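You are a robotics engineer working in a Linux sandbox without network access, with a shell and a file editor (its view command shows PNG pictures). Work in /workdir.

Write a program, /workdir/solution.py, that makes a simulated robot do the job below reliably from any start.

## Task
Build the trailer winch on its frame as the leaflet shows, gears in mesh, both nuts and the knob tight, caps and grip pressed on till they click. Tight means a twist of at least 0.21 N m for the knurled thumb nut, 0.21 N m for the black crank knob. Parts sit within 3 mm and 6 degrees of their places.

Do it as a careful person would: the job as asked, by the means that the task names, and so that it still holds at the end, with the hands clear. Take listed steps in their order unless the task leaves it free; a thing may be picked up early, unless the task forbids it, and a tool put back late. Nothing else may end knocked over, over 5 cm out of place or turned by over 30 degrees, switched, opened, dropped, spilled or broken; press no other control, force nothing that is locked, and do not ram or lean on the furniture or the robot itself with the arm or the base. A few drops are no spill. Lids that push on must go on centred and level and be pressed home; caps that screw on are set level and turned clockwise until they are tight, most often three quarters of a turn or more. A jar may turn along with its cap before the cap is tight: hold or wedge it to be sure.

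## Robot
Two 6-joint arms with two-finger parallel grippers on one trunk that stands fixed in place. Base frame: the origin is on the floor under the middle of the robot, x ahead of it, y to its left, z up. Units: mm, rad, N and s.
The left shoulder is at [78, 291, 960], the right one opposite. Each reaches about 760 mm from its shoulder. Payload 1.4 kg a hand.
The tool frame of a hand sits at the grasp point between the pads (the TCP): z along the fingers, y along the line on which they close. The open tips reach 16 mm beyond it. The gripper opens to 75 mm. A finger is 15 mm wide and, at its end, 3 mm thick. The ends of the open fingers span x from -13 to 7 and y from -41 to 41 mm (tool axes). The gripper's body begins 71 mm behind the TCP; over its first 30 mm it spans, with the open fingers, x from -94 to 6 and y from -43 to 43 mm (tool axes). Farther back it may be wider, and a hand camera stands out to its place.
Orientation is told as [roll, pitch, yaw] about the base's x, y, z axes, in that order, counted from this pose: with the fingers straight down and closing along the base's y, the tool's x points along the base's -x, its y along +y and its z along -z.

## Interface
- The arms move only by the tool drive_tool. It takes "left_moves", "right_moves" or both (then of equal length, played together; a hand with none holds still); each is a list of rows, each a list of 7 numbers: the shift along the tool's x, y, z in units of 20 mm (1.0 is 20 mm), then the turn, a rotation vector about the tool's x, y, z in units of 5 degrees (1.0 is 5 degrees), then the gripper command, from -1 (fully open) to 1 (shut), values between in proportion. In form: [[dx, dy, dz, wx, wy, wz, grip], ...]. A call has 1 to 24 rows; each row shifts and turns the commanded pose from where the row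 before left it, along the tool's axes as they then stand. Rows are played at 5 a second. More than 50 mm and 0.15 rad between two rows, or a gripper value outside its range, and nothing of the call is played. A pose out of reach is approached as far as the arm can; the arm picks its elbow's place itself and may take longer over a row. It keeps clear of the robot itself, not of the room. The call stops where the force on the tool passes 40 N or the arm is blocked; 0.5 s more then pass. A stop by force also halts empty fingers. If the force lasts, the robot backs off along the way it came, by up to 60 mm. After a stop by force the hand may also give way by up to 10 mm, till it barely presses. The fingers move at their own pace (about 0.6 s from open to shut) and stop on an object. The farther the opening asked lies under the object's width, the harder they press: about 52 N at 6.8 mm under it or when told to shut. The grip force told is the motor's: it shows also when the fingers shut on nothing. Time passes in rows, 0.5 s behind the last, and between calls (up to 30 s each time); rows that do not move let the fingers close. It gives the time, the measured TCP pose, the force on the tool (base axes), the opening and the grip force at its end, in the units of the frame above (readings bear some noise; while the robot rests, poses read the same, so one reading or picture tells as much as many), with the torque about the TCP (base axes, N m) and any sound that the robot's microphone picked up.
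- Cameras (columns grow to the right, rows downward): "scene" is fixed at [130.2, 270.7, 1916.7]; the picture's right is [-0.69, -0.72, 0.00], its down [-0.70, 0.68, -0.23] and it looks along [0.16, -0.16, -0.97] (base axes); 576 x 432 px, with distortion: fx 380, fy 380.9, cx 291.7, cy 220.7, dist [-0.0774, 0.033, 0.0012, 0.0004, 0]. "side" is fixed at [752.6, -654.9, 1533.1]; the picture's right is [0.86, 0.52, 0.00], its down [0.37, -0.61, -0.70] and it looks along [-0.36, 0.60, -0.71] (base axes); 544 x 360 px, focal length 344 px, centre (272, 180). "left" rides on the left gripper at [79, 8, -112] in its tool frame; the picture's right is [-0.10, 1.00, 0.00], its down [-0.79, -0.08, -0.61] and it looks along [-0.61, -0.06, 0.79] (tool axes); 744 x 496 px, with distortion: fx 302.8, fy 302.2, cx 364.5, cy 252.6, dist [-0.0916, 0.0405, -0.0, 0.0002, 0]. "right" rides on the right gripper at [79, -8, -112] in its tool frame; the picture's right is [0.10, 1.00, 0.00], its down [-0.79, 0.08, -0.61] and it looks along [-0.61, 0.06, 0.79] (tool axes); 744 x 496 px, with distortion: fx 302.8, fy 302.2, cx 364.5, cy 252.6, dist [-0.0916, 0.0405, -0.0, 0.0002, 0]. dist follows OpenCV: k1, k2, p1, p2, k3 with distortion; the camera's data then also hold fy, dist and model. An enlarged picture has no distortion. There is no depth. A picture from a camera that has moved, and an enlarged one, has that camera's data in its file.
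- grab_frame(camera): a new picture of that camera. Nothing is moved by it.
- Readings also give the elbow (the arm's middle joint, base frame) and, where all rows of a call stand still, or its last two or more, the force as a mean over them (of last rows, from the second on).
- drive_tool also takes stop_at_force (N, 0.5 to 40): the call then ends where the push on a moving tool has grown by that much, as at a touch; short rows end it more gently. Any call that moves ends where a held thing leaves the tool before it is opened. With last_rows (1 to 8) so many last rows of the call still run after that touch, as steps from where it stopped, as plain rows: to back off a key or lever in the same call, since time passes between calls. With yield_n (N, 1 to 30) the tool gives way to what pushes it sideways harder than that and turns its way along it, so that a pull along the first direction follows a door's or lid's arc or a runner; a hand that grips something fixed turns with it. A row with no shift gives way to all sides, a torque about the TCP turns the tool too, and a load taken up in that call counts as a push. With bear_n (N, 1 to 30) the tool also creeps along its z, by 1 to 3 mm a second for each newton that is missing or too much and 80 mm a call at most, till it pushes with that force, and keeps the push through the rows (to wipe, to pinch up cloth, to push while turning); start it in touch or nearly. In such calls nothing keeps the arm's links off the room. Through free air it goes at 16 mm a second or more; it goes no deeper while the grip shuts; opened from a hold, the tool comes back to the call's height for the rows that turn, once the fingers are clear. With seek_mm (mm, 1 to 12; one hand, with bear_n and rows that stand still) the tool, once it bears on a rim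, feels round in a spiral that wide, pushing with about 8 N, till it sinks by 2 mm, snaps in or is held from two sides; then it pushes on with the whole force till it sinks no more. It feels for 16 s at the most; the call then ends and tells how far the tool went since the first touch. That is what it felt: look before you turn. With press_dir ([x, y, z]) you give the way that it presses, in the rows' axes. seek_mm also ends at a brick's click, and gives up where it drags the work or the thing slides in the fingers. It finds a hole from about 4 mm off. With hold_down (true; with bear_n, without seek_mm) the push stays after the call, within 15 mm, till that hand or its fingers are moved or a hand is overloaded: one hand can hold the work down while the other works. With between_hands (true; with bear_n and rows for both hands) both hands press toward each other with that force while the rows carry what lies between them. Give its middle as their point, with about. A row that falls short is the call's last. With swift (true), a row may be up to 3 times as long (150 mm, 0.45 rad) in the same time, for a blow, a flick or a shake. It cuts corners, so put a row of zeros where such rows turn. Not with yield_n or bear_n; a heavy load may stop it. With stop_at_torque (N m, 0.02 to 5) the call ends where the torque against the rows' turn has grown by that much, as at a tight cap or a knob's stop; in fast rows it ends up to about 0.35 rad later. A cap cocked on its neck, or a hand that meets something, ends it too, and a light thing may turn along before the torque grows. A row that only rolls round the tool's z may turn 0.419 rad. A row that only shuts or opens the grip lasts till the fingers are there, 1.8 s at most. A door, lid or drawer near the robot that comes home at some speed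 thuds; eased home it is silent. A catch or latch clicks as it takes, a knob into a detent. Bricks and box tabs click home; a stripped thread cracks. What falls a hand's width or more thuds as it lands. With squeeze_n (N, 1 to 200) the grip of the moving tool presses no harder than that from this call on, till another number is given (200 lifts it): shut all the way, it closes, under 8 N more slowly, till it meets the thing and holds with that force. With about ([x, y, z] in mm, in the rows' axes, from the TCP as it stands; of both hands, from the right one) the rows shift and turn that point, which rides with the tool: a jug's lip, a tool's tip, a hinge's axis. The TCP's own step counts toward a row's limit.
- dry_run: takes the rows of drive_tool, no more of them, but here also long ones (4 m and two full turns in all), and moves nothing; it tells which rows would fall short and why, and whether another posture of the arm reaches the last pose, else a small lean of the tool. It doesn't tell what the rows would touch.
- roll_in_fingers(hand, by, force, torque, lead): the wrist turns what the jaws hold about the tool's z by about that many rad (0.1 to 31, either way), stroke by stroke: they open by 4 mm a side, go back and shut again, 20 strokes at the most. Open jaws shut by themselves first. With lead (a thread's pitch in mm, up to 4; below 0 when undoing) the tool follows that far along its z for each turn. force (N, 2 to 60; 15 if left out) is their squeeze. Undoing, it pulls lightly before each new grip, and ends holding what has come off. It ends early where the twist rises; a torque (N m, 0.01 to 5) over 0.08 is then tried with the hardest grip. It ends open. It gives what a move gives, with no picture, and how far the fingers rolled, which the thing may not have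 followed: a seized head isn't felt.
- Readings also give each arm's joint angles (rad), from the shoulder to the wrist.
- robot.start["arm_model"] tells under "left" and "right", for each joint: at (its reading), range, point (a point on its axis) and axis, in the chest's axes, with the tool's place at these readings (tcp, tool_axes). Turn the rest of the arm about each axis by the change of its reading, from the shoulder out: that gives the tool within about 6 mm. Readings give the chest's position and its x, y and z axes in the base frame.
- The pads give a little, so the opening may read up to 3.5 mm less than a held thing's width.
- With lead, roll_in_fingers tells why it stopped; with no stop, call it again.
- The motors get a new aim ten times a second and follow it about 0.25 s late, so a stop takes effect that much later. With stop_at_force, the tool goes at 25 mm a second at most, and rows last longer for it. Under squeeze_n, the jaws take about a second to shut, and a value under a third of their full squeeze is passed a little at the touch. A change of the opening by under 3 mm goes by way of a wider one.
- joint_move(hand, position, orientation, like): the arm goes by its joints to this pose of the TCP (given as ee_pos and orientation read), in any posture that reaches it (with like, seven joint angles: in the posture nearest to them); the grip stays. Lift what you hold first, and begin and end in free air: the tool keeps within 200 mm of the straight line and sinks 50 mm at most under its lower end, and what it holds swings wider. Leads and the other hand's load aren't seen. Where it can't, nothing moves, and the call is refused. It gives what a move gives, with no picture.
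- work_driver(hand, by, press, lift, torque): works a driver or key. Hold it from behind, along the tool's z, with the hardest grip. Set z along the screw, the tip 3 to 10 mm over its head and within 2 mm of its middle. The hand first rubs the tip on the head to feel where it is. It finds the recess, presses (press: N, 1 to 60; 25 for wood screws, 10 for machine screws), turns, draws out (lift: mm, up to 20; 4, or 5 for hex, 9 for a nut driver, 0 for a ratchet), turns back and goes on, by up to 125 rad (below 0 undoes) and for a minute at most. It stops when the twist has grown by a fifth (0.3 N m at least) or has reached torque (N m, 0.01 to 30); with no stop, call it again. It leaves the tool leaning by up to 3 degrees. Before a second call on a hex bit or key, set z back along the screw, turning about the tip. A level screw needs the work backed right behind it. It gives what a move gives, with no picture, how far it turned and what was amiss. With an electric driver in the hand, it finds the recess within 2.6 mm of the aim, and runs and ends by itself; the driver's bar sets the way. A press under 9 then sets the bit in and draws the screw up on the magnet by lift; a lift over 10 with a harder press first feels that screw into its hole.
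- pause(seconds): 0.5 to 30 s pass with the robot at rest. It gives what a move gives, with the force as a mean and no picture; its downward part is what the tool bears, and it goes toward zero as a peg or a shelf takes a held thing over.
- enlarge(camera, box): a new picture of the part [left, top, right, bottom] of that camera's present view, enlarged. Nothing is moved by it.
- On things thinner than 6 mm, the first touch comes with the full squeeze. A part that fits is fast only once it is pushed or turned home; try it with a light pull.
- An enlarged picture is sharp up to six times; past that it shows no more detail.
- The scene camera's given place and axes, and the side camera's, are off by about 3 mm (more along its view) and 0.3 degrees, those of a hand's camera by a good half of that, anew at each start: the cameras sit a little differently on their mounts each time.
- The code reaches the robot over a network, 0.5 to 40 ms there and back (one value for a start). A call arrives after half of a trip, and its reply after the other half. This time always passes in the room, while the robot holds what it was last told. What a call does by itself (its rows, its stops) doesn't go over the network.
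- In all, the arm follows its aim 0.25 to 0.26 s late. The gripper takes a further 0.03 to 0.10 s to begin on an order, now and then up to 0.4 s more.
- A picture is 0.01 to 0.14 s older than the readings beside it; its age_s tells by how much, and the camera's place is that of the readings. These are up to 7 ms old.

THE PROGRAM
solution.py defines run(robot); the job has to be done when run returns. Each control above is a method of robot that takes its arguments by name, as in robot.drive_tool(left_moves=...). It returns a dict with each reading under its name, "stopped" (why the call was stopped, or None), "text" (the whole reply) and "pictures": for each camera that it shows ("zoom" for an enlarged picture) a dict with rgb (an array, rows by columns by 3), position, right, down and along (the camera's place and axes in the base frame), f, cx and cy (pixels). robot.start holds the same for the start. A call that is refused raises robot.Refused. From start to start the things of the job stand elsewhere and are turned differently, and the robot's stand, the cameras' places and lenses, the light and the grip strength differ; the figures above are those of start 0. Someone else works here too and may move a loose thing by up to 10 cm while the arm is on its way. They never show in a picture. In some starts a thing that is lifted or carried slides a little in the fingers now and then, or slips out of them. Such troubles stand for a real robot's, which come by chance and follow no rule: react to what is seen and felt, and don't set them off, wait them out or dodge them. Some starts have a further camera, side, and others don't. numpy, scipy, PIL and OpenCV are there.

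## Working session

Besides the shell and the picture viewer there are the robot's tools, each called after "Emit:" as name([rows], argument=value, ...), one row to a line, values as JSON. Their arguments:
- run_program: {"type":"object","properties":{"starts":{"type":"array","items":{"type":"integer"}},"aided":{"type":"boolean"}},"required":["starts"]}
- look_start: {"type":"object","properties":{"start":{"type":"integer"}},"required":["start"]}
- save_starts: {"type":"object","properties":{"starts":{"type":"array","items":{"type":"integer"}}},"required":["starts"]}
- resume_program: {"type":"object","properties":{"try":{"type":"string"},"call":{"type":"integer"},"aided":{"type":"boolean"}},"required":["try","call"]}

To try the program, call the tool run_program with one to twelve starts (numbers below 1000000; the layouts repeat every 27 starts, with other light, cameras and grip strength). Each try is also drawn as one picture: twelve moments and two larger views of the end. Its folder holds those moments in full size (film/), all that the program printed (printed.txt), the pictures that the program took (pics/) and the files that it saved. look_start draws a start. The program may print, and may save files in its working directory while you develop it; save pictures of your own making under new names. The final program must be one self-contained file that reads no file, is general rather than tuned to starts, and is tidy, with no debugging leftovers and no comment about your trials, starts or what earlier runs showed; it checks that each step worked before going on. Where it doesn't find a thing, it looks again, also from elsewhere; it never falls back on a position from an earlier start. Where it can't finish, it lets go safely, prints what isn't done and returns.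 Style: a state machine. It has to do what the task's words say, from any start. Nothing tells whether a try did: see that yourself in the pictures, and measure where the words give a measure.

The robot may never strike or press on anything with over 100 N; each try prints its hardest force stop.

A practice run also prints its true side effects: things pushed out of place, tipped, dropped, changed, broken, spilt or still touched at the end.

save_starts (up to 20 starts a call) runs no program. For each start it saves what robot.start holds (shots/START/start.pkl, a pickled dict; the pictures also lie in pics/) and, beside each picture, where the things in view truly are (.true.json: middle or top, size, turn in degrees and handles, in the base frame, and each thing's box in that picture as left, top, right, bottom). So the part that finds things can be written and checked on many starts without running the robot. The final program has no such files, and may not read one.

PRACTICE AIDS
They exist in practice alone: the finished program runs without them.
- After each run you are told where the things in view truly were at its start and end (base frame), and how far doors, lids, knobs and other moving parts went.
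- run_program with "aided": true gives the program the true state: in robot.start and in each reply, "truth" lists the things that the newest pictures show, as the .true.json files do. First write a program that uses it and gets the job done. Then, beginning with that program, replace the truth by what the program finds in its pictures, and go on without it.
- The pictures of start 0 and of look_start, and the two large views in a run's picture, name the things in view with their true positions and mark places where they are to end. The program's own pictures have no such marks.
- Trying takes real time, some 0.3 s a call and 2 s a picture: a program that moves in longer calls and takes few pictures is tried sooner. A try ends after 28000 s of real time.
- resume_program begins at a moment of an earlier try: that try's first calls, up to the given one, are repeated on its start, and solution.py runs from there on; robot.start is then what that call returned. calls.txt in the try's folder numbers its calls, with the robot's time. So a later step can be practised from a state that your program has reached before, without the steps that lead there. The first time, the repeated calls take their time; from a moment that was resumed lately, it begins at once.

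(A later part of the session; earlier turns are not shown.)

```bash
cd /workdir; cat src/h_scene.py; cat dev/drv3.py
```

```text
from g_arm import *

# ------------------------------------------------------------------- scene

FOOT_HEIGHTS = {"frame": FRAME_HEIGHT, "plate": 14.0, "washer": 19.0, "shaft": 4.0}
PAIRS = ("washer", "nut", "tube")
FINEST = 4.5    # pixels to a mm; finer pictures show more than the shapes know of
ENOUGH = 0.2    # the support from which a thing counts as seen


def standing_doubt(thing, shift, rise=0.15, lean=0.001):
    """The doubt about a thing that rests within about that shift of its place."""
    turn = shift / thing.shape.size if thing.fallen else shift / np.ptp(thing.shape.bounds[:, 0])
    carry = adjoint(pose(thing.shape.middle * thing.fallen, thing.pose[:3, :3].T))
    return carry @ spread(shift, shift, rise, lean, lean, turn if thing.kind in PERIODS or thing.fallen else 1e-3) @ carry.T


def spins_of(kind):
    """Turns about a thing's axis, of which one is near to whichever it has."""
    period = PERIODS.get(kind, DEG)
    yaws = np.linspace(0, period, int(period / (12 * DEG)) + 1, endpoint=False)
    return [pose(axes=rz(yaw)) for yaw in wrap(yaws, period)]


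def rests_of(thing):
    """All poses in which a loose thing may rest where it is."""
    heading = bearing(thing.pose[:, 2] if thing.fallen and not thing.upended else thing.pose[:, 0])
    for axes in (np.eye(3), *FALLS[thing.kind]):
        on_side = abs(axes[2, 2]) < 0.9
        yaws = np.arange(0, 360, 15 if thing.shape.size < 50 else 180) * DEG - bearing(axes[:, 2]) if on_side else [0]
        spins = [np.eye(4)] if on_side and thing.kind in ("crank", "pawl") else spins_of(thing.kind)
        for yaw, spin in itertools.product(yaws, spins):
            yield upright(*thing.middle[:2], thing.floor, heading + yaw) @ resting(thing.kind, axes @ spin[:3, :3])


def corners_of(thing):
    return apply(thing.pose, list(itertools.product(*thing.shape.bounds.T)))


def sight_floor(view, points):
    """A pivot on the line of sight to these points, and the errors that one picture leaves there."""
    centre = points.mean(0)
    sight = centre - view.camera[:3, 3]
    across = unit(np.cross(view.camera[:3, 1], sight))
    pivot = pose(centre, np.c_[across, np.cross(unit(sight), across), unit(sight)])
    size = np.sqrt(np.mean(norm(points - centre) ** 2))
    error = np.hypot(0.12, 0.25 * norm(sight) / view.focal[0])
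    return pivot, spread(1, 1, 0.7 * norm(sight) / size, 1.5 / size, 1.5 / size, 1 / size) * error ** 2


class Scene:
    """What is known of the bench and the arms, and the looking that keeps it true."""

    def __init__(self, robot):
        self.robot = robot
        self.tracker = Tracker()
        self.arms = [Arm(robot, hand, self.tracker) for hand in SIDES]
        self.arms[1].partner, self.arms[0].partner = self.arms
        self.things = []
        self.leaflet = self.corners = None

    def all(self, *kinds):
        return [thing for thing in self.things if thing.kind in kinds]

    def one(self, kind):
        return self.all(kind)[0]

    def add(self, thing, doubt):
        self.things.append(thing)
        self.tracker.enter(thing, doubt)

    def obstacles(self, *left_out):
        fixed = [self.leaflet, Thing("trunk", np.eye(4))]
        return [thing for thing in self.things + fixed if thing and thing not in left_out]

    def screens(self):
        """All that may hide something from a camera."""
        return self.things + [piece for arm in self.arms for piece in arm.gripper()]

    # -- the camera overhead

    def overhead(self):
        whole = View(self.robot.grab_frame(camera="scene")["pictures"]["scene"])
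        ground = np.mgrid[200:841:20, -560:801:20, 740:801:60].reshape(3, -1).T
        at = whole.pixels(ground)
        at, size = at[whole.inside(at, 0)], whole.size // 4
        low, tiles = np.floor(at.min(0)), []
        for cell in np.unique((at - low) // (size - 4), axis=0):
            corner = np.clip(low + cell * (size - 4) - 2, 0, whole.size - size)
            tiles.append(self.enlarge("scene", np.r_[corner, corner + size]))
        return overhead_map(whole, tiles)

    def enlarge(self, camera, box):
        reply = self.robot.enlarge(camera=camera, box=[int(edge) for edge in box])
        return View(reply["pictures"]["zoom"])

    def lacking(self, kind):
        return 1 + (kind in PAIRS) - len(self.all(kind))

    def survey(self, sought):
        """Finds all that is not built in; of the sought kind, it keeps only what it sees."""
        view = self.overhead()
        free, self.corners, self.leaflet = find_bench(view)
        loose = [t for t in self.things if t.kind != "frame" and (not t.carrier or t.carrier in self.all("block"))]
        for thing in self.things:
            if thing not in loose:
                cover(view, free, thing)
        self.things = [t for t in self.things if t not in loose or t.kind != sought]
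        for kind in MARKS:
            known = [thing for thing in self.all(kind) if thing in loose]
            wanted = self.lacking(kind) + len(known)
            if not wanted or kind == sought and kind in FALLS:
                continue
            for new in likeliest(find(view, kind, free, BENCH_Z + FOOT_HEIGHTS.get(kind, 0)), wanted):
                cover(view, free, new)
                if known and (not self.lacking(kind) or min(norm(old.at - new.at) for old in known) < 10):
                    self.renew(known, new)
                else:
                    self.add(new, standing_doubt(new, 1.5))
        if self.lacking("frame"):
            raise Lost("the frame is not in sight")
        for _ in range(self.lacking(sought)):
            self.seek(view, sought)
        self.add_holders()

    def renew(self, known, new):
        """Moves the nearest of the known things to where the new one was found."""
        thing = min(known, key=lambda old: norm(old.at - new.at))
        known.remove(thing)
        thing.local, thing.doubtful = new.local, thing.doubtful or norm(thing.at - new.at) > 6
        self.tracker.enter(thing, standing_doubt(thing, 1.5))

    def seek(self, view, kind):
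        """Looks on a map for a thing of that kind: on the bench, on the frame, or fallen over."""
        frame = self.one("frame")
        bench, deck = np.zeros((2, *view.rgb.shape[:2]), np.uint8)
        cv2.fillConvexPoly(bench, hull_of(view, np.c_[self.corners, np.full(4, BENCH_Z)]), 1)
        bench = cv2.erode(bench, np.ones((17, 17), np.uint8))
        cv2.fillConvexPoly(deck, hull_of(view, apply(frame.pose, np.c_[rounded(250, 114), np.zeros(4)])), 1)
        for thing in (*self.things, self.leaflet):
            if thing.kind not in ("stand", "rack") or kind in FALLS:
                cover(view, bench, thing)
            if thing is not frame:
                cover(view, deck, thing)
        for thing in likeliest(find(view, kind, bench, BENCH_Z + FOOT_HEIGHTS.get(kind, 0))
                               + find(view, kind, deck, frame.at[2]) + find_fallen(view, kind, bench), 1):
            thing.doubtful = True
            self.add(thing, standing_doubt(thing, 2.0))

    def add_holders(self):
        """Adds what follows from the things found: the holders, and the shaft in its block."""
        washers = [washer.at for washer in self.all("washer") if not washer.carrier]
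        if self.lacking("stand") and len(washers) == 2:
            stand = Thing("stand", upright(*np.mean(washers, 0)[:2], BENCH_Z, bearing(np.subtract(*washers))))
            self.add(stand, standing_doubt(stand, 1.5))
        if self.lacking("rack") and self.all("plate"):
            rack = Thing("rack", raised(self.one("plate").pose, -FOOT_HEIGHTS["plate"]))
            self.add(rack, standing_doubt(rack, 2.0))
        if self.lacking("shaft") and self.all("block"):
            shaft = Thing("shaft", pose(UP * FOOT_HEIGHTS["shaft"]), self.one("block"), doubtful=True)
            self.add(shaft, spread(0.4, 0.4, 0.3, 0.01, 0.01, 0.01))

    # -- the cameras on the hands

    def picture(self, arm, points=None):
        """A hand's picture, enlarged round these points; and its camera's pose on the eye."""
        view, lens = None, arm.lens
        arm.rest()
        arm.partner.rest()
        if points is not None:
            at = lens.lens(apply(inv(arm.eye.pose @ arm.mount), points)).clip(0, lens.size)
            half = lens.size * np.clip(((np.ptp(at, axis=0) + 16) / lens.size).max(), 1 / 6, 1) / 2
            middle = np.clip((at.min(0) + at.max(0)) / 2, half, lens.size - half)
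            if half[0] < 0.35 * lens.size[0]:
                view = self.enlarge(arm.hand, np.r_[middle - half, middle + half])
        view = view or View(self.robot.grab_frame(camera=arm.hand)["pictures"][arm.hand])
        arm.observe(view.camera @ inv(arm.mount))
        view.eye, view.mount = arm.eye, arm.mount
        if points is not None:
            view.shrink(FINEST * norm(np.mean(points, 0) - self.aimed(view).camera[:3, 3]) / view.focal[0])
        view.screens = [t for t in self.screens() if t.kind != "palm" or norm(t.at - arm.at) > 1]
        return self.aimed(view)

    @staticmethod
    def aimed(view):
        view.camera = view.eye.pose @ view.mount
        return view

    def match(self, view, things, extra=None):
        """Fits the things, as one body, to the picture. Gives the support and what to accept."""
        points, ways, _ = self.aimed(view).edges_of(things, view.screens)
        if len(points) < 12:
            return 0.0, None
        pivot, floor = sight_floor(view, points)
        slopes = np.mean([self.tracker.slopes(thing, view.eye, pivot) for thing in things], 0)
        doubt = self.tracker.expect(slopes) + floor * len(things)
        if extra is not None:
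            carry = adjoint(inv(pivot) @ things[0].pose)
            doubt = doubt + carry @ extra @ carry.T
        fit = align(view, points, ways, pivot, doubt, search(view, points, ways, pivot, doubt))
        oddness = fit.step @ np.linalg.solve(doubt, fit.step)
        note("   fit", [t.kind for t in things][:2], len(points), "sup %.2f odd %.1f" % (fit.support, oddness),
             fit.step * (1, 1, 1, 57.3, 57.3, 57.3), "wide" if extra is not None else "")
        return fit.support - 0.002 * oddness * max(1, 120 / len(points)), (slopes, fit.step, doubt, fit.spread)

    def sight(self, view, thing, extra=None):
        """Updates on the thing if it shows; `extra` is how far it may have moved unnoticed."""
        support, finding = self.match(view, [thing])
        if extra is not None:
            wider, other = self.match(view, [thing], extra)
            if wider > max(ENOUGH, 1.12 * support + 0.02):
                self.tracker.loosen(thing, extra)
                self.tracker.accept(*other)
                self.tracker.loosen(thing, extra / 16)
                support, finding = self.match(view, [thing])
        if support > ENOUGH:
            self.tracker.accept(*finding)
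        return support

    def find_among(self, view, thing, poses):
        """Moves the thing's model to that one of these poses which fits the picture best."""
        def support(place):
            self.tracker.hand_over(thing, thing.carrier, place)
            return self.match(view, [thing])[0]

        self.tracker.hand_over(thing, thing.carrier, max(poses, key=support))

    def find_turn(self, view, thing):
        """Finds how the thing is turned about its axis."""
        if thing.kind in PERIODS:
            spins = spins_of(thing.kind)
            self.tracker.loosen(thing, spread(0, 0, 0, 0, 0, PERIODS[thing.kind] / len(spins) / 3))
            self.find_among(view, thing, thing.pose @ spins)

    def find_rest(self, arm, thing):
        """Finds which way up and which way round a loose thing lies."""
        view = self.picture(arm, thing.middle + np.vstack([np.eye(3), -np.eye(3)]) * (thing.shape.size / 2 + 10))

        def evidence(place):
            thing.local = place
            self.tracker.enter(thing, standing_doubt(thing, 2.5) + spread(0, 0, 0, 0, 0, 2 / thing.shape.size))
            return max(self.match(view, [thing])[0] - ENOUGH, 0) * len(view.edges_of([thing], view.screens)[0])

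        places = [thing.pose, *rests_of(thing)]
        with quiet(): table = [(round(evidence(p)), round(lean_of(p) / DEG), round(bearing(p[:, 2]) / DEG)) for p in places]  # DEV
        note("  RESTS", thing.kind, sorted({t[1:]: t for t in sorted(table)}.values())[:-6:-1], "first", table[0])  # DEV
        places = [places[np.argmax([t[0] for t in table])]]  # DEV
        evidence(max(places, key=evidence))

    def look_at(self, arm, thing, extra=None, any_turn=False):
        view = self.picture(arm, corners_of(thing))
        if any_turn:
            self.find_turn(view, thing)
        support = self.sight(view, thing, extra)
        show(self.aimed(view), [thing])  # DEV
        return support > ENOUGH

    def look_around(self, arm, together=False):
        """Takes the arm's bearings from all that stands in its wide view."""
        view = self.picture(arm)
        standing = [t for t in self.things if t.carrier is None and t.kind not in ("rack", "shaft")]
        if together:
            support, finding = self.match(view, standing)
            if support > 0.5 * ENOUGH:
                self.tracker.accept(*finding)
        owner = self.aimed(view).edges_of(standing, view.screens)[2]
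        counts = np.bincount(owner, minlength=len(standing))
        supports = {standing[i]: self.sight(view, standing[i]) for i in np.argsort(-counts) if counts[i] > 30}
        show(self.aimed(view), standing)  # DEV
        return supports

    def look_at_fingers(self, arm):
        """Learns how the camera sits on its hand."""
        fingers = arm.gripper()[:2]
        edges = [(apply(f.pose, f.shape.rims[:, 0]), f.shape.rims[:, 1] @ f.pose[:3, :3].T) for f in fingers]
        points, ways = (np.vstack(part) for part in zip(*edges))
        view = self.picture(arm, points)
        pivot, floor = sight_floor(view, points)
        slopes = self.tracker.slopes(arm, arm.eye, pivot)
        doubt = self.tracker.expect(slopes) + floor
        fit = align(view, points, ways, pivot, doubt, search(view, points, ways, pivot, doubt))
        note("fingers", arm.hand, fit.support, fit.step)
        if fit.support > ENOUGH:
            self.tracker.accept(slopes, fit.step, doubt, fit.spread)
import sys; sys.path.insert(0,'/workdir/dev')
import hook,traceback
from n_main import *
import n_main,k_steps,j_plans
# (step index, what is done to the part first): numbers = tip it to that lean; 'drop' = open the fingers on the way
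JOBS={0:[(11,[90,172]),(15,[90])],1:[(12,[90,172]),(6,[90])],2:[(5,[90,172]),(7,['drop'])],3:[(7,[90,172]),(12,['drop'])],
      4:[(14,[90,172]),(5,['drop'])],5:[(16,[90,172]),(11,['drop'])],6:[(1,[105]),(2,[110])],7:[(1,[105,172]),(15,[90])],
      8:[(2,[110]),(1,['drop']),(16,['drop'])]}
def tipping(scene,thing,toward,lean):
    grasps,standing,options=grasps_of(scene,thing),taking_cost(scene,thing),[]
    if thing.kind in('crank','pawl'): grasps=[g for g in grasps if g.hold is HOLDS[thing.kind][-1] and abs(g.tool[0,1])>.99]
    for g,take in zip(grasps,cost_table([thing.pose],grasps,standing)[0]):
        for way in(1,-1):
            rest=resting(thing.kind,rot((thing.pose@g.tool)[:3,1]*way*(lean_of(thing.pose)-lean))@thing.pose[:3,:3])
            drop=max(3-apply(rest@g.tool,gripper_skin(g.opening))[:,2].min(),0)
            if take<np.inf and drop<25 and abs(lean_of(rest)-lean)<.2: options.append((take+.4*drop,g,raised(rest,drop)))
    move=Move(grasps[0],thing.pose,np.inf,False)
    for cost,g,rest in sorted(options,key=lambda o:o[0])[:8]:
        for spot in free_spots(scene,thing,rest,toward) if cost<move.cost-.3 else():
            t=cost+standing(g,spot@g.tool)
            if t<move.cost: move=Move(g,spot,t,False)
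    note('PRACTICE TIP',thing.kind,lean/DEG,move.cost); return move
hook.CAP=1000
def run(robot):
    robot=hook.attach(robot)
    try:
        st=hook.restore()
        if st is None:
            b=Builder(robot); name='survey'; b.jobs=JOBS[hook.start_number()]; b.todo=[STEPS[i] for i,m in b.jobs]
        else: b,name=st
        todo=lambda:b.jobs[-len(b.todo)][1]
        plan0,pass0,give0,fetch0=n_main.plan_step,Builder.pass_on,Builder.give_up,Builder.fetch
        def plan_step(sc,step,thing,*a,**k):
            if todo() and todo()[0]!='drop':
                m=tipping(sc,thing,seat_of(sc,step)[:3,3],todo()[0]*DEG); m.practice=True
                if m.cost<np.inf: return m
            return plan0(sc,step,thing,*a,**k)
        def maybe_drop():
            if todo() and todo()[0]=='drop':
                todo().pop(0); arm=b.arm; arm.slide(raised(arm.pose,60)); note('PRACTICE DROP',b.thing.at)
                arm.opening=70; arm.slide(shifted(arm.pose,40*unit(np.array((400,50,0))-arm.at*(1,1,0)))@pose(axes=ry(.3)),14); arm.grip(0)
        def pass_on(b):
            maybe_drop()
            if getattr(b.move,'practice',0): b.move.practice=0; todo().pop(0)
            return pass0(b)
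        def fit(b):
            maybe_drop(); note('HELD OK'); set_down(b.scene,b.arm,b.origin); return b.tick_off
        def give_up(b):
            if len(b.todo)>1 and not any(a.held for a in b.scene.arms): note('SKIPPED'); return b.tick_off
            return give0(b)
        Builder.fit,Builder.pass_on,Builder.give_up,n_main.plan_step=fit,pass_on,give_up,plan_step
        seat0=k_steps.seat_of
        def seat_of(sc,step,yaw=0.0):
            if step.guide!='frame': return sc.one('frame').pose@upright(32.5+115*(step.guide=='crank'),0,step.seat+(95 if step.guide=='crank' else -15),yaw*(step.kind!='crank'))
            return seat0(sc,step,yaw)
        k_steps.seat_of=n_main.seat_of=seat_of
        b.run(getattr(b,name))
    except Exception: note(traceback.format_exc()); print(traceback.format_exc()[-300:])
    finally: robot.save()
```

```bash
cd /workdir; cat src/g_arm.py src/i_routes.py
```

```text
from f_tracker import *

# -------------------------------------------------------------------- arms
# The six joints: swing, shoulder, elbow, wrist pitch, wrist yaw, roll.

SIDES = {"left": 1, "right": -1}
LINKS = np.array([264.0, 252.24, 74.0])
ELBOW_KINK = 0.24017
WRIST_TO_TCP = np.array([44.0, 0.0, 166.3])
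JOINT_AXES = np.array([(0, 0, 1), (0, 1, 0), (0, 1, 0), (0, 1, 0), (-1, 0, 0), (0, 0, 1)], float)
JOINT_LOW = np.array([-2.0, -0.9, 0.5, -1.49, -1.49, -2.015])
JOINT_HIGH = np.array([2.0, 2.015, 2.7, 1.49, 1.49, 2.015])
EASY_ELBOW = 0.66
# Each link's mass in kg, and where it lies from the link's joint.
MASSES = ((1.2, (0, 0, 132)), (1.0, (0, 0, 126)), (0.45, (0, 0, 37)), (0.4, (0, 0, 20)),
          (0.6, (0, 0, 80)))
STIFFNESS = np.array([80, 80, 80, 10, 10, 10]) * 1e3    # N mm to a rad
FRICTION = np.array([7, 16, 13, 12, 12, 8]) * 1e-3       # as dead bands
FULL_OPENING = 75.0
SURE_ROWS = 120    # after so many rows the robot's own sum of them may have drifted from ours
NO_FORCE = (0.0, (0, 0, 0))    # an upward force that the tool exerts, and the point where it does
# An arm's errors: joint offsets, bending under weight, shift and lean of its foot, link lengths,
# and what is left at the tool in the present posture.
OFFSETS, BENDING, FOOT, LENGTHS, REST = np.split(np.arange(24), [6, 10, 15, 18])
REST_DOUBT = spread(0.4, 0.4, 0.4, 0.002, 0.002, 0.002)
ARM_DOUBT = block_diag(spread(0.6, 0.8, 1.0, 3.5, 2.8, 3.0) * DEG ** 2,
                       spread(0.3, 2, 3, 6) * 1e-6, spread(20, 12, 7, 0.014, 0.014),
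                       spread(1, 1, 1), REST_DOUBT)


def chain(q, links=LINKS):
    """The poses of the six joints and of the tool, from the arm's foot."""
    frames = [pose(axes=rz(q[0]))]
    for shift, axes in (((20, 0, 0), ry(q[1])), ((0, 0, links[0]), ry(q[2] - ELBOW_KINK)),
                        ((0, 0, links[1]), ry(q[3] + ELBOW_KINK)), ((0, 0, links[2]), rx(-q[4])),
                        (0, rz(q[5])), (WRIST_TO_TCP, None)):
        frames.append(frames[-1] @ pose(shift, axes))
    return np.array(frames)


def joints_for(tool, links=LINKS):
    """The joint angles for a tool pose from the foot; the elbow is overbent if out of reach."""
    wrist = apply(tool, -WRIST_TO_TCP)
    swing = bearing(wrist)
    axes = rz(-swing) @ tool[:3, :3]
    pitch, yaw = np.arctan2(axes[0, 2], axes[2, 2]) % (2 * np.pi), np.arcsin(axes[1, 2].clip(-1, 1))
    roll = bearing((rx(yaw) @ ry(-pitch) @ axes)[:, 0])
    out = np.hypot(*wrist[:2]) - 20 - links[2] * np.sin(pitch)
    up = wrist[2] - links[2] * np.cos(pitch)
    cosine = (out ** 2 + up ** 2 - links[0] ** 2 - links[1] ** 2) / (2 * links[0] * links[1])
    bend = np.arccos(np.clip(cosine, -1, 1))
    shoulder = np.arctan2(out, up) - np.arctan2(np.sin(bend), links[0] / links[1] + np.cos(bend))
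    elbow = bend + ELBOW_KINK
    return np.array([swing, shoulder, elbow, pitch - shoulder - elbow, yaw, roll])


def jacobian(frames, point):
    axes = np.einsum("nij,nj->ni", frames[:6, :3, :3], JOINT_AXES)
    return np.hstack([np.cross(axes, point - frames[:6, :3, 3]), axes]).T


def weight_torques(frames):
    """What the arm's own weight puts on each joint, in N m."""
    axes = np.einsum("nij,nj->ni", frames[:6, :3, :3], JOINT_AXES)
    torques = np.zeros(6)
    for link, (mass, centre) in enumerate(MASSES, 1):
        lever = apply(frames[link], centre) - frames[:6, :3, 3]
        moment = lever[:, 0] * axes[:, 1] - lever[:, 1] * axes[:, 0]
        torques[:link + 1] += 9.81e-3 * mass * moment[:link + 1]
    return torques


def leeway(q):
    """How far the joints are from their limits."""
    return min((q - JOINT_LOW).min(), (JOINT_HIGH - q).min())


def tool_axes(heading, tilt):
    """Fingers that close level and lean from straight down toward the heading."""
    return rz(heading) @ ry(-tilt) @ FINGERS_DOWN


class Stopped(Exception):
    """The arm has run into something."""


class Lost(Exception):
    """A part is not where it was believed to be."""


class Arm:
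    def __init__(self, robot, hand, tracker):
        self.robot, self.hand, self.tracker = robot, hand, tracker
        self.side = SIDES[hand]
        self.foot = pose((60, 300 * self.side, 960))
        self.carrier = self.held = self.partner = None
        self.errors = np.zeros(len(ARM_DOUBT))
        self.errors[[1, *BENDING]] = -0.01, 0.0011, 0.0, 0.008, 0.01
        self.sag = np.zeros(6)
        self.load = self.push = NO_FORCE
        self.opening, self.squeeze = FULL_OPENING, 200
        self.q, self.clicks, self.held_width = None, 0, 0.0
        self.moving, self.rows_played = False, 0
        self.read(robot.start)
        self.command, self.aim = self.reading, self.q
        self.eye = Thing("camera", np.eye(4), self)
        self.lens = View(robot.start["pictures"][hand])
        self.mount = inv(self.reading) @ self.lens.camera
        tracker.enter(self, ARM_DOUBT)
        tracker.enter(self.eye, spread(1.7, 1.7, 1.7, 0.003, 0.003, 0.003))
        tracker.measure(tracker.slopes(self, None, pose(self.at))[:3],
                        self.reading[:3, 3] - self.at, spread(10, 10, 8))

    # -- where it is

    def read(self, reply):
        self.width = reply[f"{self.hand}_grip_width"]
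        self.posture = reply[f"{self.hand}_joint angles"]
        self.force = np.array(reply[f"{self.hand}_contact_force"])
        self.torque = np.array(reply[f"{self.hand}_torque"])
        roll, pitch, yaw = reply[f"{self.hand}_orientation"]
        self.observe(pose(reply[f"{self.hand}_ee_pos"], rz(yaw) @ ry(pitch) @ rx(roll) @ FINGERS_DOWN))

    def observe(self, reading):
        self.reading = reading
        q = joints_for(inv(self.foot) @ reading)
        if self.q is not None:
            kept = np.exp(-norm(q - self.q) / 0.5)
            outward = np.r_[unit(apply(inv(reading), self.foot[:3, 3])), 0, 0, 0]
            stretch = outward * 7 * np.exp(-5 * (min(q[2], self.elbow(self.frames(q)[-1])) - ELBOW_KINK) ** 2)
            self.errors[REST] *= kept
            self.tracker.fade(self.tracker.slots[self][REST], kept,
                              (1 - kept ** 2) * (REST_DOUBT + np.outer(stretch, stretch)))
        self.q, self._slopes = q, None
        self.correct(0)

    def correct(self, step):
        self.errors = self.errors + step
        self.pose = self.frames(self.q)[-1]
        self.at = self.pose[:3, 3]

    def gripper(self, tool=None, width=None):
        tool = self.pose if tool is None else tool
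        half = (self.width if width is None else width) / 2
        return [Thing("finger", tool @ pose((0, half, 0))), Thing("thumb", tool @ pose((0, -half, 0))),
                Thing("palm", tool)]

    def slopes(self):
        if self._slopes is None:
            probes = np.sqrt(ARM_DOUBT) * 1e-3
            self._slopes = np.stack([
                step_of(self.frames(self.q, self.errors + d)[-1] @ inv(self.pose)) / d.max()
                for d in probes], 1)
        return self._slopes

    def true_foot(self, errors):
        return self.foot @ nudge(np.r_[errors[FOOT], 0])

    @staticmethod
    def joint_errors(q, errors):
        return errors[OFFSETS] + np.r_[0, errors[BENDING], 0] * weight_torques(chain(q))

    def frames(self, q, errors=None):
        """Where the joints and the tool truly are when the joints read so."""
        errors = self.errors if errors is None else errors
        frames = self.true_foot(errors) @ chain(q + self.joint_errors(q, errors),
                                                LINKS + errors[LENGTHS])
        frames[-1] = frames[-1] @ nudge(errors[REST])
        return frames

    def elbow(self, tool):
        """How far the elbow is truly bent with the tool there. A stretched arm reads badly."""
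        return joints_for(shifted(tool, -self.foot[:3, 3]))[2]

    def solve(self, tool, least_elbow=JOINT_LOW[2]):
        """What the joints read with the tool truly there; None if it is out of reach."""
        q = joints_for(inv(self.true_foot(self.errors)) @ tool @ inv(nudge(self.errors[REST])),
                       LINKS + self.errors[LENGTHS])
        if leeway(q) < -0.15 or min(q[2], self.elbow(tool)) < least_elbow:
            return None
        q = q - self.joint_errors(q - self.errors[OFFSETS], self.errors)
        return q if leeway(q) > 0.01 else None

    def solve_near(self, tool, least_elbow=JOINT_LOW[2]):
        """The joints for that pose, drawn in toward the foot as far as is needed to reach it."""
        inward = unit((self.foot[:3, 3] - tool[:3, 3]) * (1, 1, 0))
        for distance in np.arange(0, 20) ** 2:
            q = self.solve(shifted(tool, inward * distance), least_elbow)
            if q is not None:
                return q
        return None

    def reach(self, tool, least_elbow=JOINT_LOW[2]):
        q = self.solve_near(tool, least_elbow)
        if q is None:
            raise Stopped("out of reach")
        return q

    # -- how it moves

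    @staticmethod
    def give(q, force, point):
        """How far the joints yield when that point of the tool bears this force upward."""
        frames = chain(q)
        return jacobian(frames, apply(frames[-1], point))[2] * force / STIFFNESS

    def command_for(self, q):
        """The pose to command, so that the soft joints rest at these angles under their load."""
        give = self.give(q, *self.load) + self.give(q, *self.push)
        return self.foot @ chain(np.clip(q - self.sag + give, JOINT_LOW, JOINT_HIGH))[-1]

    @contextlib.contextmanager
    def bearing(self, force, point):
        """Moves made meanwhile press that point of the tool down with this force."""
        self.push = -force, point
        try:
            yield
        finally:
            self.push = NO_FORCE

    def row(self, step=np.zeros(6)):
        return np.r_[step / np.repeat([20, 5 * DEG], 3), 1 - 2 * self.opening / FULL_OPENING].tolist()

    def rows_through(self, poses):
        return [self.row(step_of(inv(a) @ b)) for a, b in itertools.pairwise([self.command, *poses])]

    def commands(self, path):
        """A pose for each of these joint angles, and more between them where the step is long."""
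        poses = [self.command]
        for before, q in itertools.pairwise([self.q, *path]):
            start, goal = poses[-1], self.command_for(q)
            step = step_of(inv(start) @ goal)
            bending = abs(q[2] - before[2]) / max(0.05, 0.25 * (min(q[2], before[2]) - ELBOW_KINK))
            count = int(max(norm(step[:3]) / 49, norm(step[3:]) / 0.148, bending)) + 1
            poses += [between(start, goal, (k + 1) / count) for k in range(count)]
        return poses[1:]

    def allows(self, path):
        """Whether the robot itself finds that way free."""
        few = path[::-(len(path) // 24 + 1)][::-1]
        try:
            reply = self.robot.dry_run(**{f"{self.hand}_moves": self.rows_through(map(self.command_for, few))})
        except self.robot.Refused:
            return False
        return "short" not in reply["text"]

    def take_in(self, reply):
        """Notes what a call tells of both arms, and raises what has gone wrong."""
        stop = reply["stopped"] or "out of reach" * ("out of reach" in reply["text"])
        for arm in (self, self.partner):
            arm.read(reply)
            arm.clicks += "heard" in reply["text"] and "snap" in reply["text"].split("heard")[1]
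            if reply["stopped"] or stop and arm is self:
                arm.command, arm.aim, arm.rows_played = arm.reading, arm.q, SURE_ROWS
        for arm in (self, self.partner):
            if arm.held and arm.width < arm.held_width - 5:
                raise Lost(f"the {arm.unload(None).kind} has slipped out")
        if stop:
            raise Stopped(stop)

    def drive(self, rows, **options):
        reply = self.robot.drive_tool(**{f"{self.hand}_moves": rows}, squeeze_n=self.squeeze, **options)
        self.moving, self.rows_played = True, self.rows_played + len(rows)
        for row in rows:
            self.command = self.command @ nudge(row[:6] * np.repeat([20, 5 * DEG], 3))
        self.take_in(reply)

    def unload(self, carrier):
        """Notes that what the hand held now rests on that carrier."""
        thing, self.held, self.load = self.held, None, NO_FORCE
        self.tracker.hand_over(thing, carrier)
        return thing

    def anchor(self):
        """Makes the commanded pose exactly known again if it is in doubt; in free air only."""
        if self.rows_played >= SURE_ROWS:
            angles = Rotation.from_matrix(self.command[:3, :3] @ FINGERS_DOWN).as_euler("xyz")
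            self.rows_played = 0
            with contextlib.suppress(self.robot.Refused):
                self.take_in(self.robot.joint_move(hand=self.hand, position=self.command[:3, 3].tolist(),
                                                   orientation=angles.tolist(), like=self.posture))

    def play(self, path, **options):
        """Commands these joint angles."""
        rows = self.rows_through(self.commands(path))
        for first in range(0, len(rows), 24):
            self.drive(rows[first:first + 24], **options)
        self.aim = path[-1]

    def rest(self):
        """Waits until the arm stands still."""
        for _ in range(4 * self.moving):
            before = self.reading
            self.take_in(self.robot.pause(seconds=0.5))
            if distance_between(before, self.reading, 150) < 1.5:
                break
        self.moving = False

    def follow(self, path, **options):
        """Goes through these joint angles, each moving joint led by its dead band."""
        led, stuck, sense = [], self.q, np.zeros(6)
        for q in path:
            moving = np.abs(q - stuck) > 1.5e-3
            sense, stuck = np.where(moving, np.sign(q - stuck), sense), np.where(moving, q, stuck)
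            led.append(q + 0.8 * FRICTION * sense)
        self.play([*led, led[-1]], **options)
        self.aim = self.q

    def line(self, goal, stride):
        """The joint angles along the tool's straight way to that pose."""
        step = step_of(inv(self.pose) @ goal)
        count = int(max(norm(step[:3]) / stride, norm(step[3:]) / 0.1)) + 1
        path = [self.solve_near(between(self.pose, goal, (k + 1) / count)) for k in range(count)]
        return [q for q in path if q is not None] or [self.q]

    def slide(self, goal, stride=12.0):
        self.follow(self.line(goal, stride))

    def shiver(self, q, rows=10):
        """A dying shiver, after which friction leaves the joints nearly where they are told."""
        swing = FRICTION * (1, 1, -1, 1, 1, 1)
        self.play([q + swing * (-1) ** (k + 1) * size
                   for k, size in enumerate(np.linspace(1.7, 0.7, rows))] + [q])

    def settle(self, goal, point=(0, 0, 0), above=0.0, within=0.7):
        """Comes to rest in free air where sinking by `above` would bring the point to its goal."""
        q, place = self.reach(goal), apply(goal, point)
        way = jacobian(self.frames(q), place)[:3, 1]
        q[1] += above / way[2]
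        for attempt in range(9):
            self.anchor()
            off = apply(self.pose, point) - place
            miss = norm(off - way * off[2] / way[2] if above else off)
            note("  settle", np.round((self.q - q) * 1e3, 1), "miss %.1f dz %.1f" % (miss, off[2] - above), np.round(self.sag * 1e3))
            turn = norm(rotvec(inv(goal) @ self.pose))
            if max(miss, 0.3 * abs(off[2] - above), 40 * turn) < within * max(1, 0.35 * attempt):
                return
            if miss > 12 and attempt > 1:
                break
            self.shiver(q)
            self.sag = np.clip(0.95 * self.sag + 0.4 * np.clip(self.q - q, -0.015, 0.015), -0.025, 0.025)
        if miss > 2 + within:
            self.sag = np.zeros(6)
            raise Stopped("something is in the hand's way")

    def sink(self, depth, slack=1.0):
        """Lowers the tool by the shoulder alone, which keeps what settle has gained."""
        shoulder, level = np.eye(6)[1], self.at[2] - depth
        q = self.q - shoulder * depth / jacobian(self.frames(self.q), self.at)[2, 1]
        for lead in (0.8, 1.05, 1.3):
            self.play([q + shoulder * FRICTION * lead] * 2)
            note("  sink", round(depth, 1), "left %.1f" % (self.at[2] - level))
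            if self.at[2] < level + slack:
                break
        self.aim = self.q

    def grip(self, opening, squeeze=200):
        rows = self.rows_through(self.commands([self.aim]))[-23:]
        self.opening, self.squeeze = np.clip(opening, 0, FULL_OPENING), squeeze
        self.drive(rows + [self.row()])
from h_scene import *


# ------------------------------------------------------ clearance and routes

def skin(shape, stride):
    """Points all over a shape's solids."""
    def ticks(low, high):
        return np.linspace(low, high, int((high - low) / stride) + 2)

    points = []
    for box in shape.boxes:
        grid = np.array(list(itertools.product(*map(ticks, box[:3], box[3:]))))
        points.append(grid[np.any((grid == box[:3]) | (grid == box[3:]), 1)])
    for x, y, radius, foot, top in shape.rods:
        rim = polar(radius, ticks(0, 2 * np.pi * radius) / radius, (x, y))
        points.append([(*p, z) for p in rim for z in ticks(foot, top)])
    return np.vstack(points)


def finger_skin():
    points = []
    for z in (16, 12, 8, 3, -3, -10, -17, -25, -33, -42, -52, -66):
        back, thick = (np.interp(-z, -FINGER[:, 0], FINGER[:, k]) for k in (1, 2))
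        for x in np.linspace(back, 7, int((7 - back) / 7) + 3):
            points += [(x, y, z) for y in np.linspace(0, thick, 2 + int(thick / 8) * (x in (back, 7)))]
    return np.array(points)


FINGER_SKIN = finger_skin()
PALM_SKIN = skin(SHAPES["palm"], 11)
# The joint that each ball rides on (6 is the tool), its centre there, and its radius.
ARM_BALLS = np.array([
    *((1, 0, 0, z, 52) for z in range(60, 241, 60)),
    *((2, 0, 0, z, 52) for z in range(0, 251, 50)), (3, -66, 0, 80, 38), (5, 0, 0, 0, 42),
    (5, 0, 0, 50, 40), *((6, x, y, -72, 26) for x in (-78, -12) for y in (-46, 0, 46)),
    (6, 86, 0, -123, 30), (6, 40, 0, -115, 26), *((6, x, y, z, 22) for x, z in ((-22, -30), (0, 0))
                                                  for y in (-28, 28))])
ARMS_APART = 15.0
PARKED = np.array([1.5, 0.05, 1.68, 1.4, 0, 0])


@functools.cache
def part_skin(kind):
    return skin(SHAPES[kind], 8)


def gripper_skin(width):
    finger = FINGER_SKIN + (0, width / 2, 0)
    return np.vstack([finger, finger * (1, -1, 1), PALM_SKIN])


def clearance(points, things, horizon=40.0):
    """The least distance between the points and the things, if it is under the horizon."""
    least = horizon
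    for thing in things:
        local = apply(inv(thing.pose), points)
        low, high = thing.shape.bounds
        reach = max(least, 0)
        near = local[np.all((local > low - reach) & (local < high + reach), 1)]
        if len(near):
            least = min(least, thing.shape.distance(near).min())
    return least


def balls(frames):
    """Balls, as centre and radius, that hold the forearm, the wrist and the gripper."""
    joints = frames[ARM_BALLS[:, 0]]
    centres = np.einsum("nij,nj->ni", joints[:, :3, :3], ARM_BALLS[:, 1:4]) + joints[:, :3, 3]
    return np.c_[centres, ARM_BALLS[:, 4]]


def gap_between(a, b):
    return (cdist(a[:, :3], b[:, :3]) - a[:, 3:] - b[:, 3]).min()


def swept(arm, path):
    """The balls that the arm fills on its way: truly, and, far aside, as the robot reckons."""
    aside = raised(arm.foot, 5000)
    return np.vstack([balls(frames) for q in path for frames in (arm.frames(q), aside @ chain(q))])


def partner_balls(arm):
    other = arm.partner
    out = swept(other, [other.q])
    if other.held:
        load = apply(other.held.pose, part_skin(other.held.kind))[::5]
        out = np.vstack([out, np.c_[load, np.zeros(len(load))]])
    return out


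def column(arm, tool, height):
    """The joints along the way straight up from a pose."""
    count = int(height / 25) + 1
    path = [arm.solve_near(raised(tool, height * k / count), EASY_ELBOW) for k in range(1, count + 1)]
    return [q for q in path if q is not None] if height else []


def sweep(a, b):
    """Joint angles from one posture to another, in rows that start and end gently."""
    frames = [chain(q)[-1] for q in np.linspace(a, b, 5)]
    steps = np.array([step_of(inv(p) @ q) for p, q in itertools.pairwise(frames)])
    count = int(4 * max(norm(steps[:, :3]).max() / 38, norm(steps[:, 3:]).max() / 0.13)) + 1
    shares = (np.arange(count + 1) + 0.5).clip(max=count) / count
    return list(a + (b - a) * shares[:, None])


def plan_route(scene, arm, goal):
    """A way up, across and down to these joint angles."""
    cloud = gripper_skin(max(arm.width, arm.opening))[::3]
    if arm.held:
        cloud = np.vstack([cloud, apply(arm.held.local, part_skin(arm.held.kind))])
    things = scene.obstacles(arm.held)
    start, end = arm.pose, arm.frames(goal)[-1]

    def room(q):
        points = apply(arm.frames(q)[-1], cloud)
        return min(clearance(points, things), points[:, 2].min() - BENCH_Z)

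    choices = []
    for level in (0, *range(810, 1100, 35)):
        up = [arm.q, *column(arm, start, max(level - start[2, 3], 0))]
        down = [goal, *column(arm, end, max(level - end[2, 3], 0))]
        across = sweep(up[-1], down[-1])
        checked = np.linspace(up[-1], down[-1], 2 * len(across))
        wanted = min(22.0, 4 + norm(start[:3, 3] - end[:3, 3]) / 4 + 100 * norm(goal - arm.q))
        choices.append((min(map(room, checked)), up[1:] + across + down[-2::-1]))
        if choices[-1][0] >= wanted:
            break
    note("  route", arm.hand, np.round([c[0] for c in choices]))
    return max(choices, key=lambda choice: choice[0])[1]


def parked(arm):
    return PARKED * (arm.side, 1, 1, 1, 1, 1)


def make_way(scene, arm, keep_off):
    """Draws the arm back toward its parking place until it is clear of these balls."""
    if gap_between(swept(arm, [arm.q]), keep_off) > ARMS_APART:
        return
    other = partner_balls(arm)
    away = unit((arm.at - arm.partner.at) * (1, 1, 0))
    if gap_between(swept(arm, plan_route(scene, arm, parked(arm))), other) < 5:
        arm.slide(shifted(arm.pose, 50 * away + 30 * UP), 25)
    path = plan_route(scene, arm, parked(arm))
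    clear = [gap_between(swept(arm, [q]), keep_off) > ARMS_APART + 20 for q in path[:-1]] + [True]
    note("  make way", arm.hand, clear.index(True) + 1, "of", len(path))
    arm.follow(path[:clear.index(True) + 1])


def travel(scene, arm, goal, then=()):
    """Takes the arm to these joint angles; the other one makes way for that and for what follows."""
    arm.anchor()
    path = plan_route(scene, arm, goal)
    make_way(scene, arm.partner, swept(arm, [*path, *then]))
    arm.follow(path)
```

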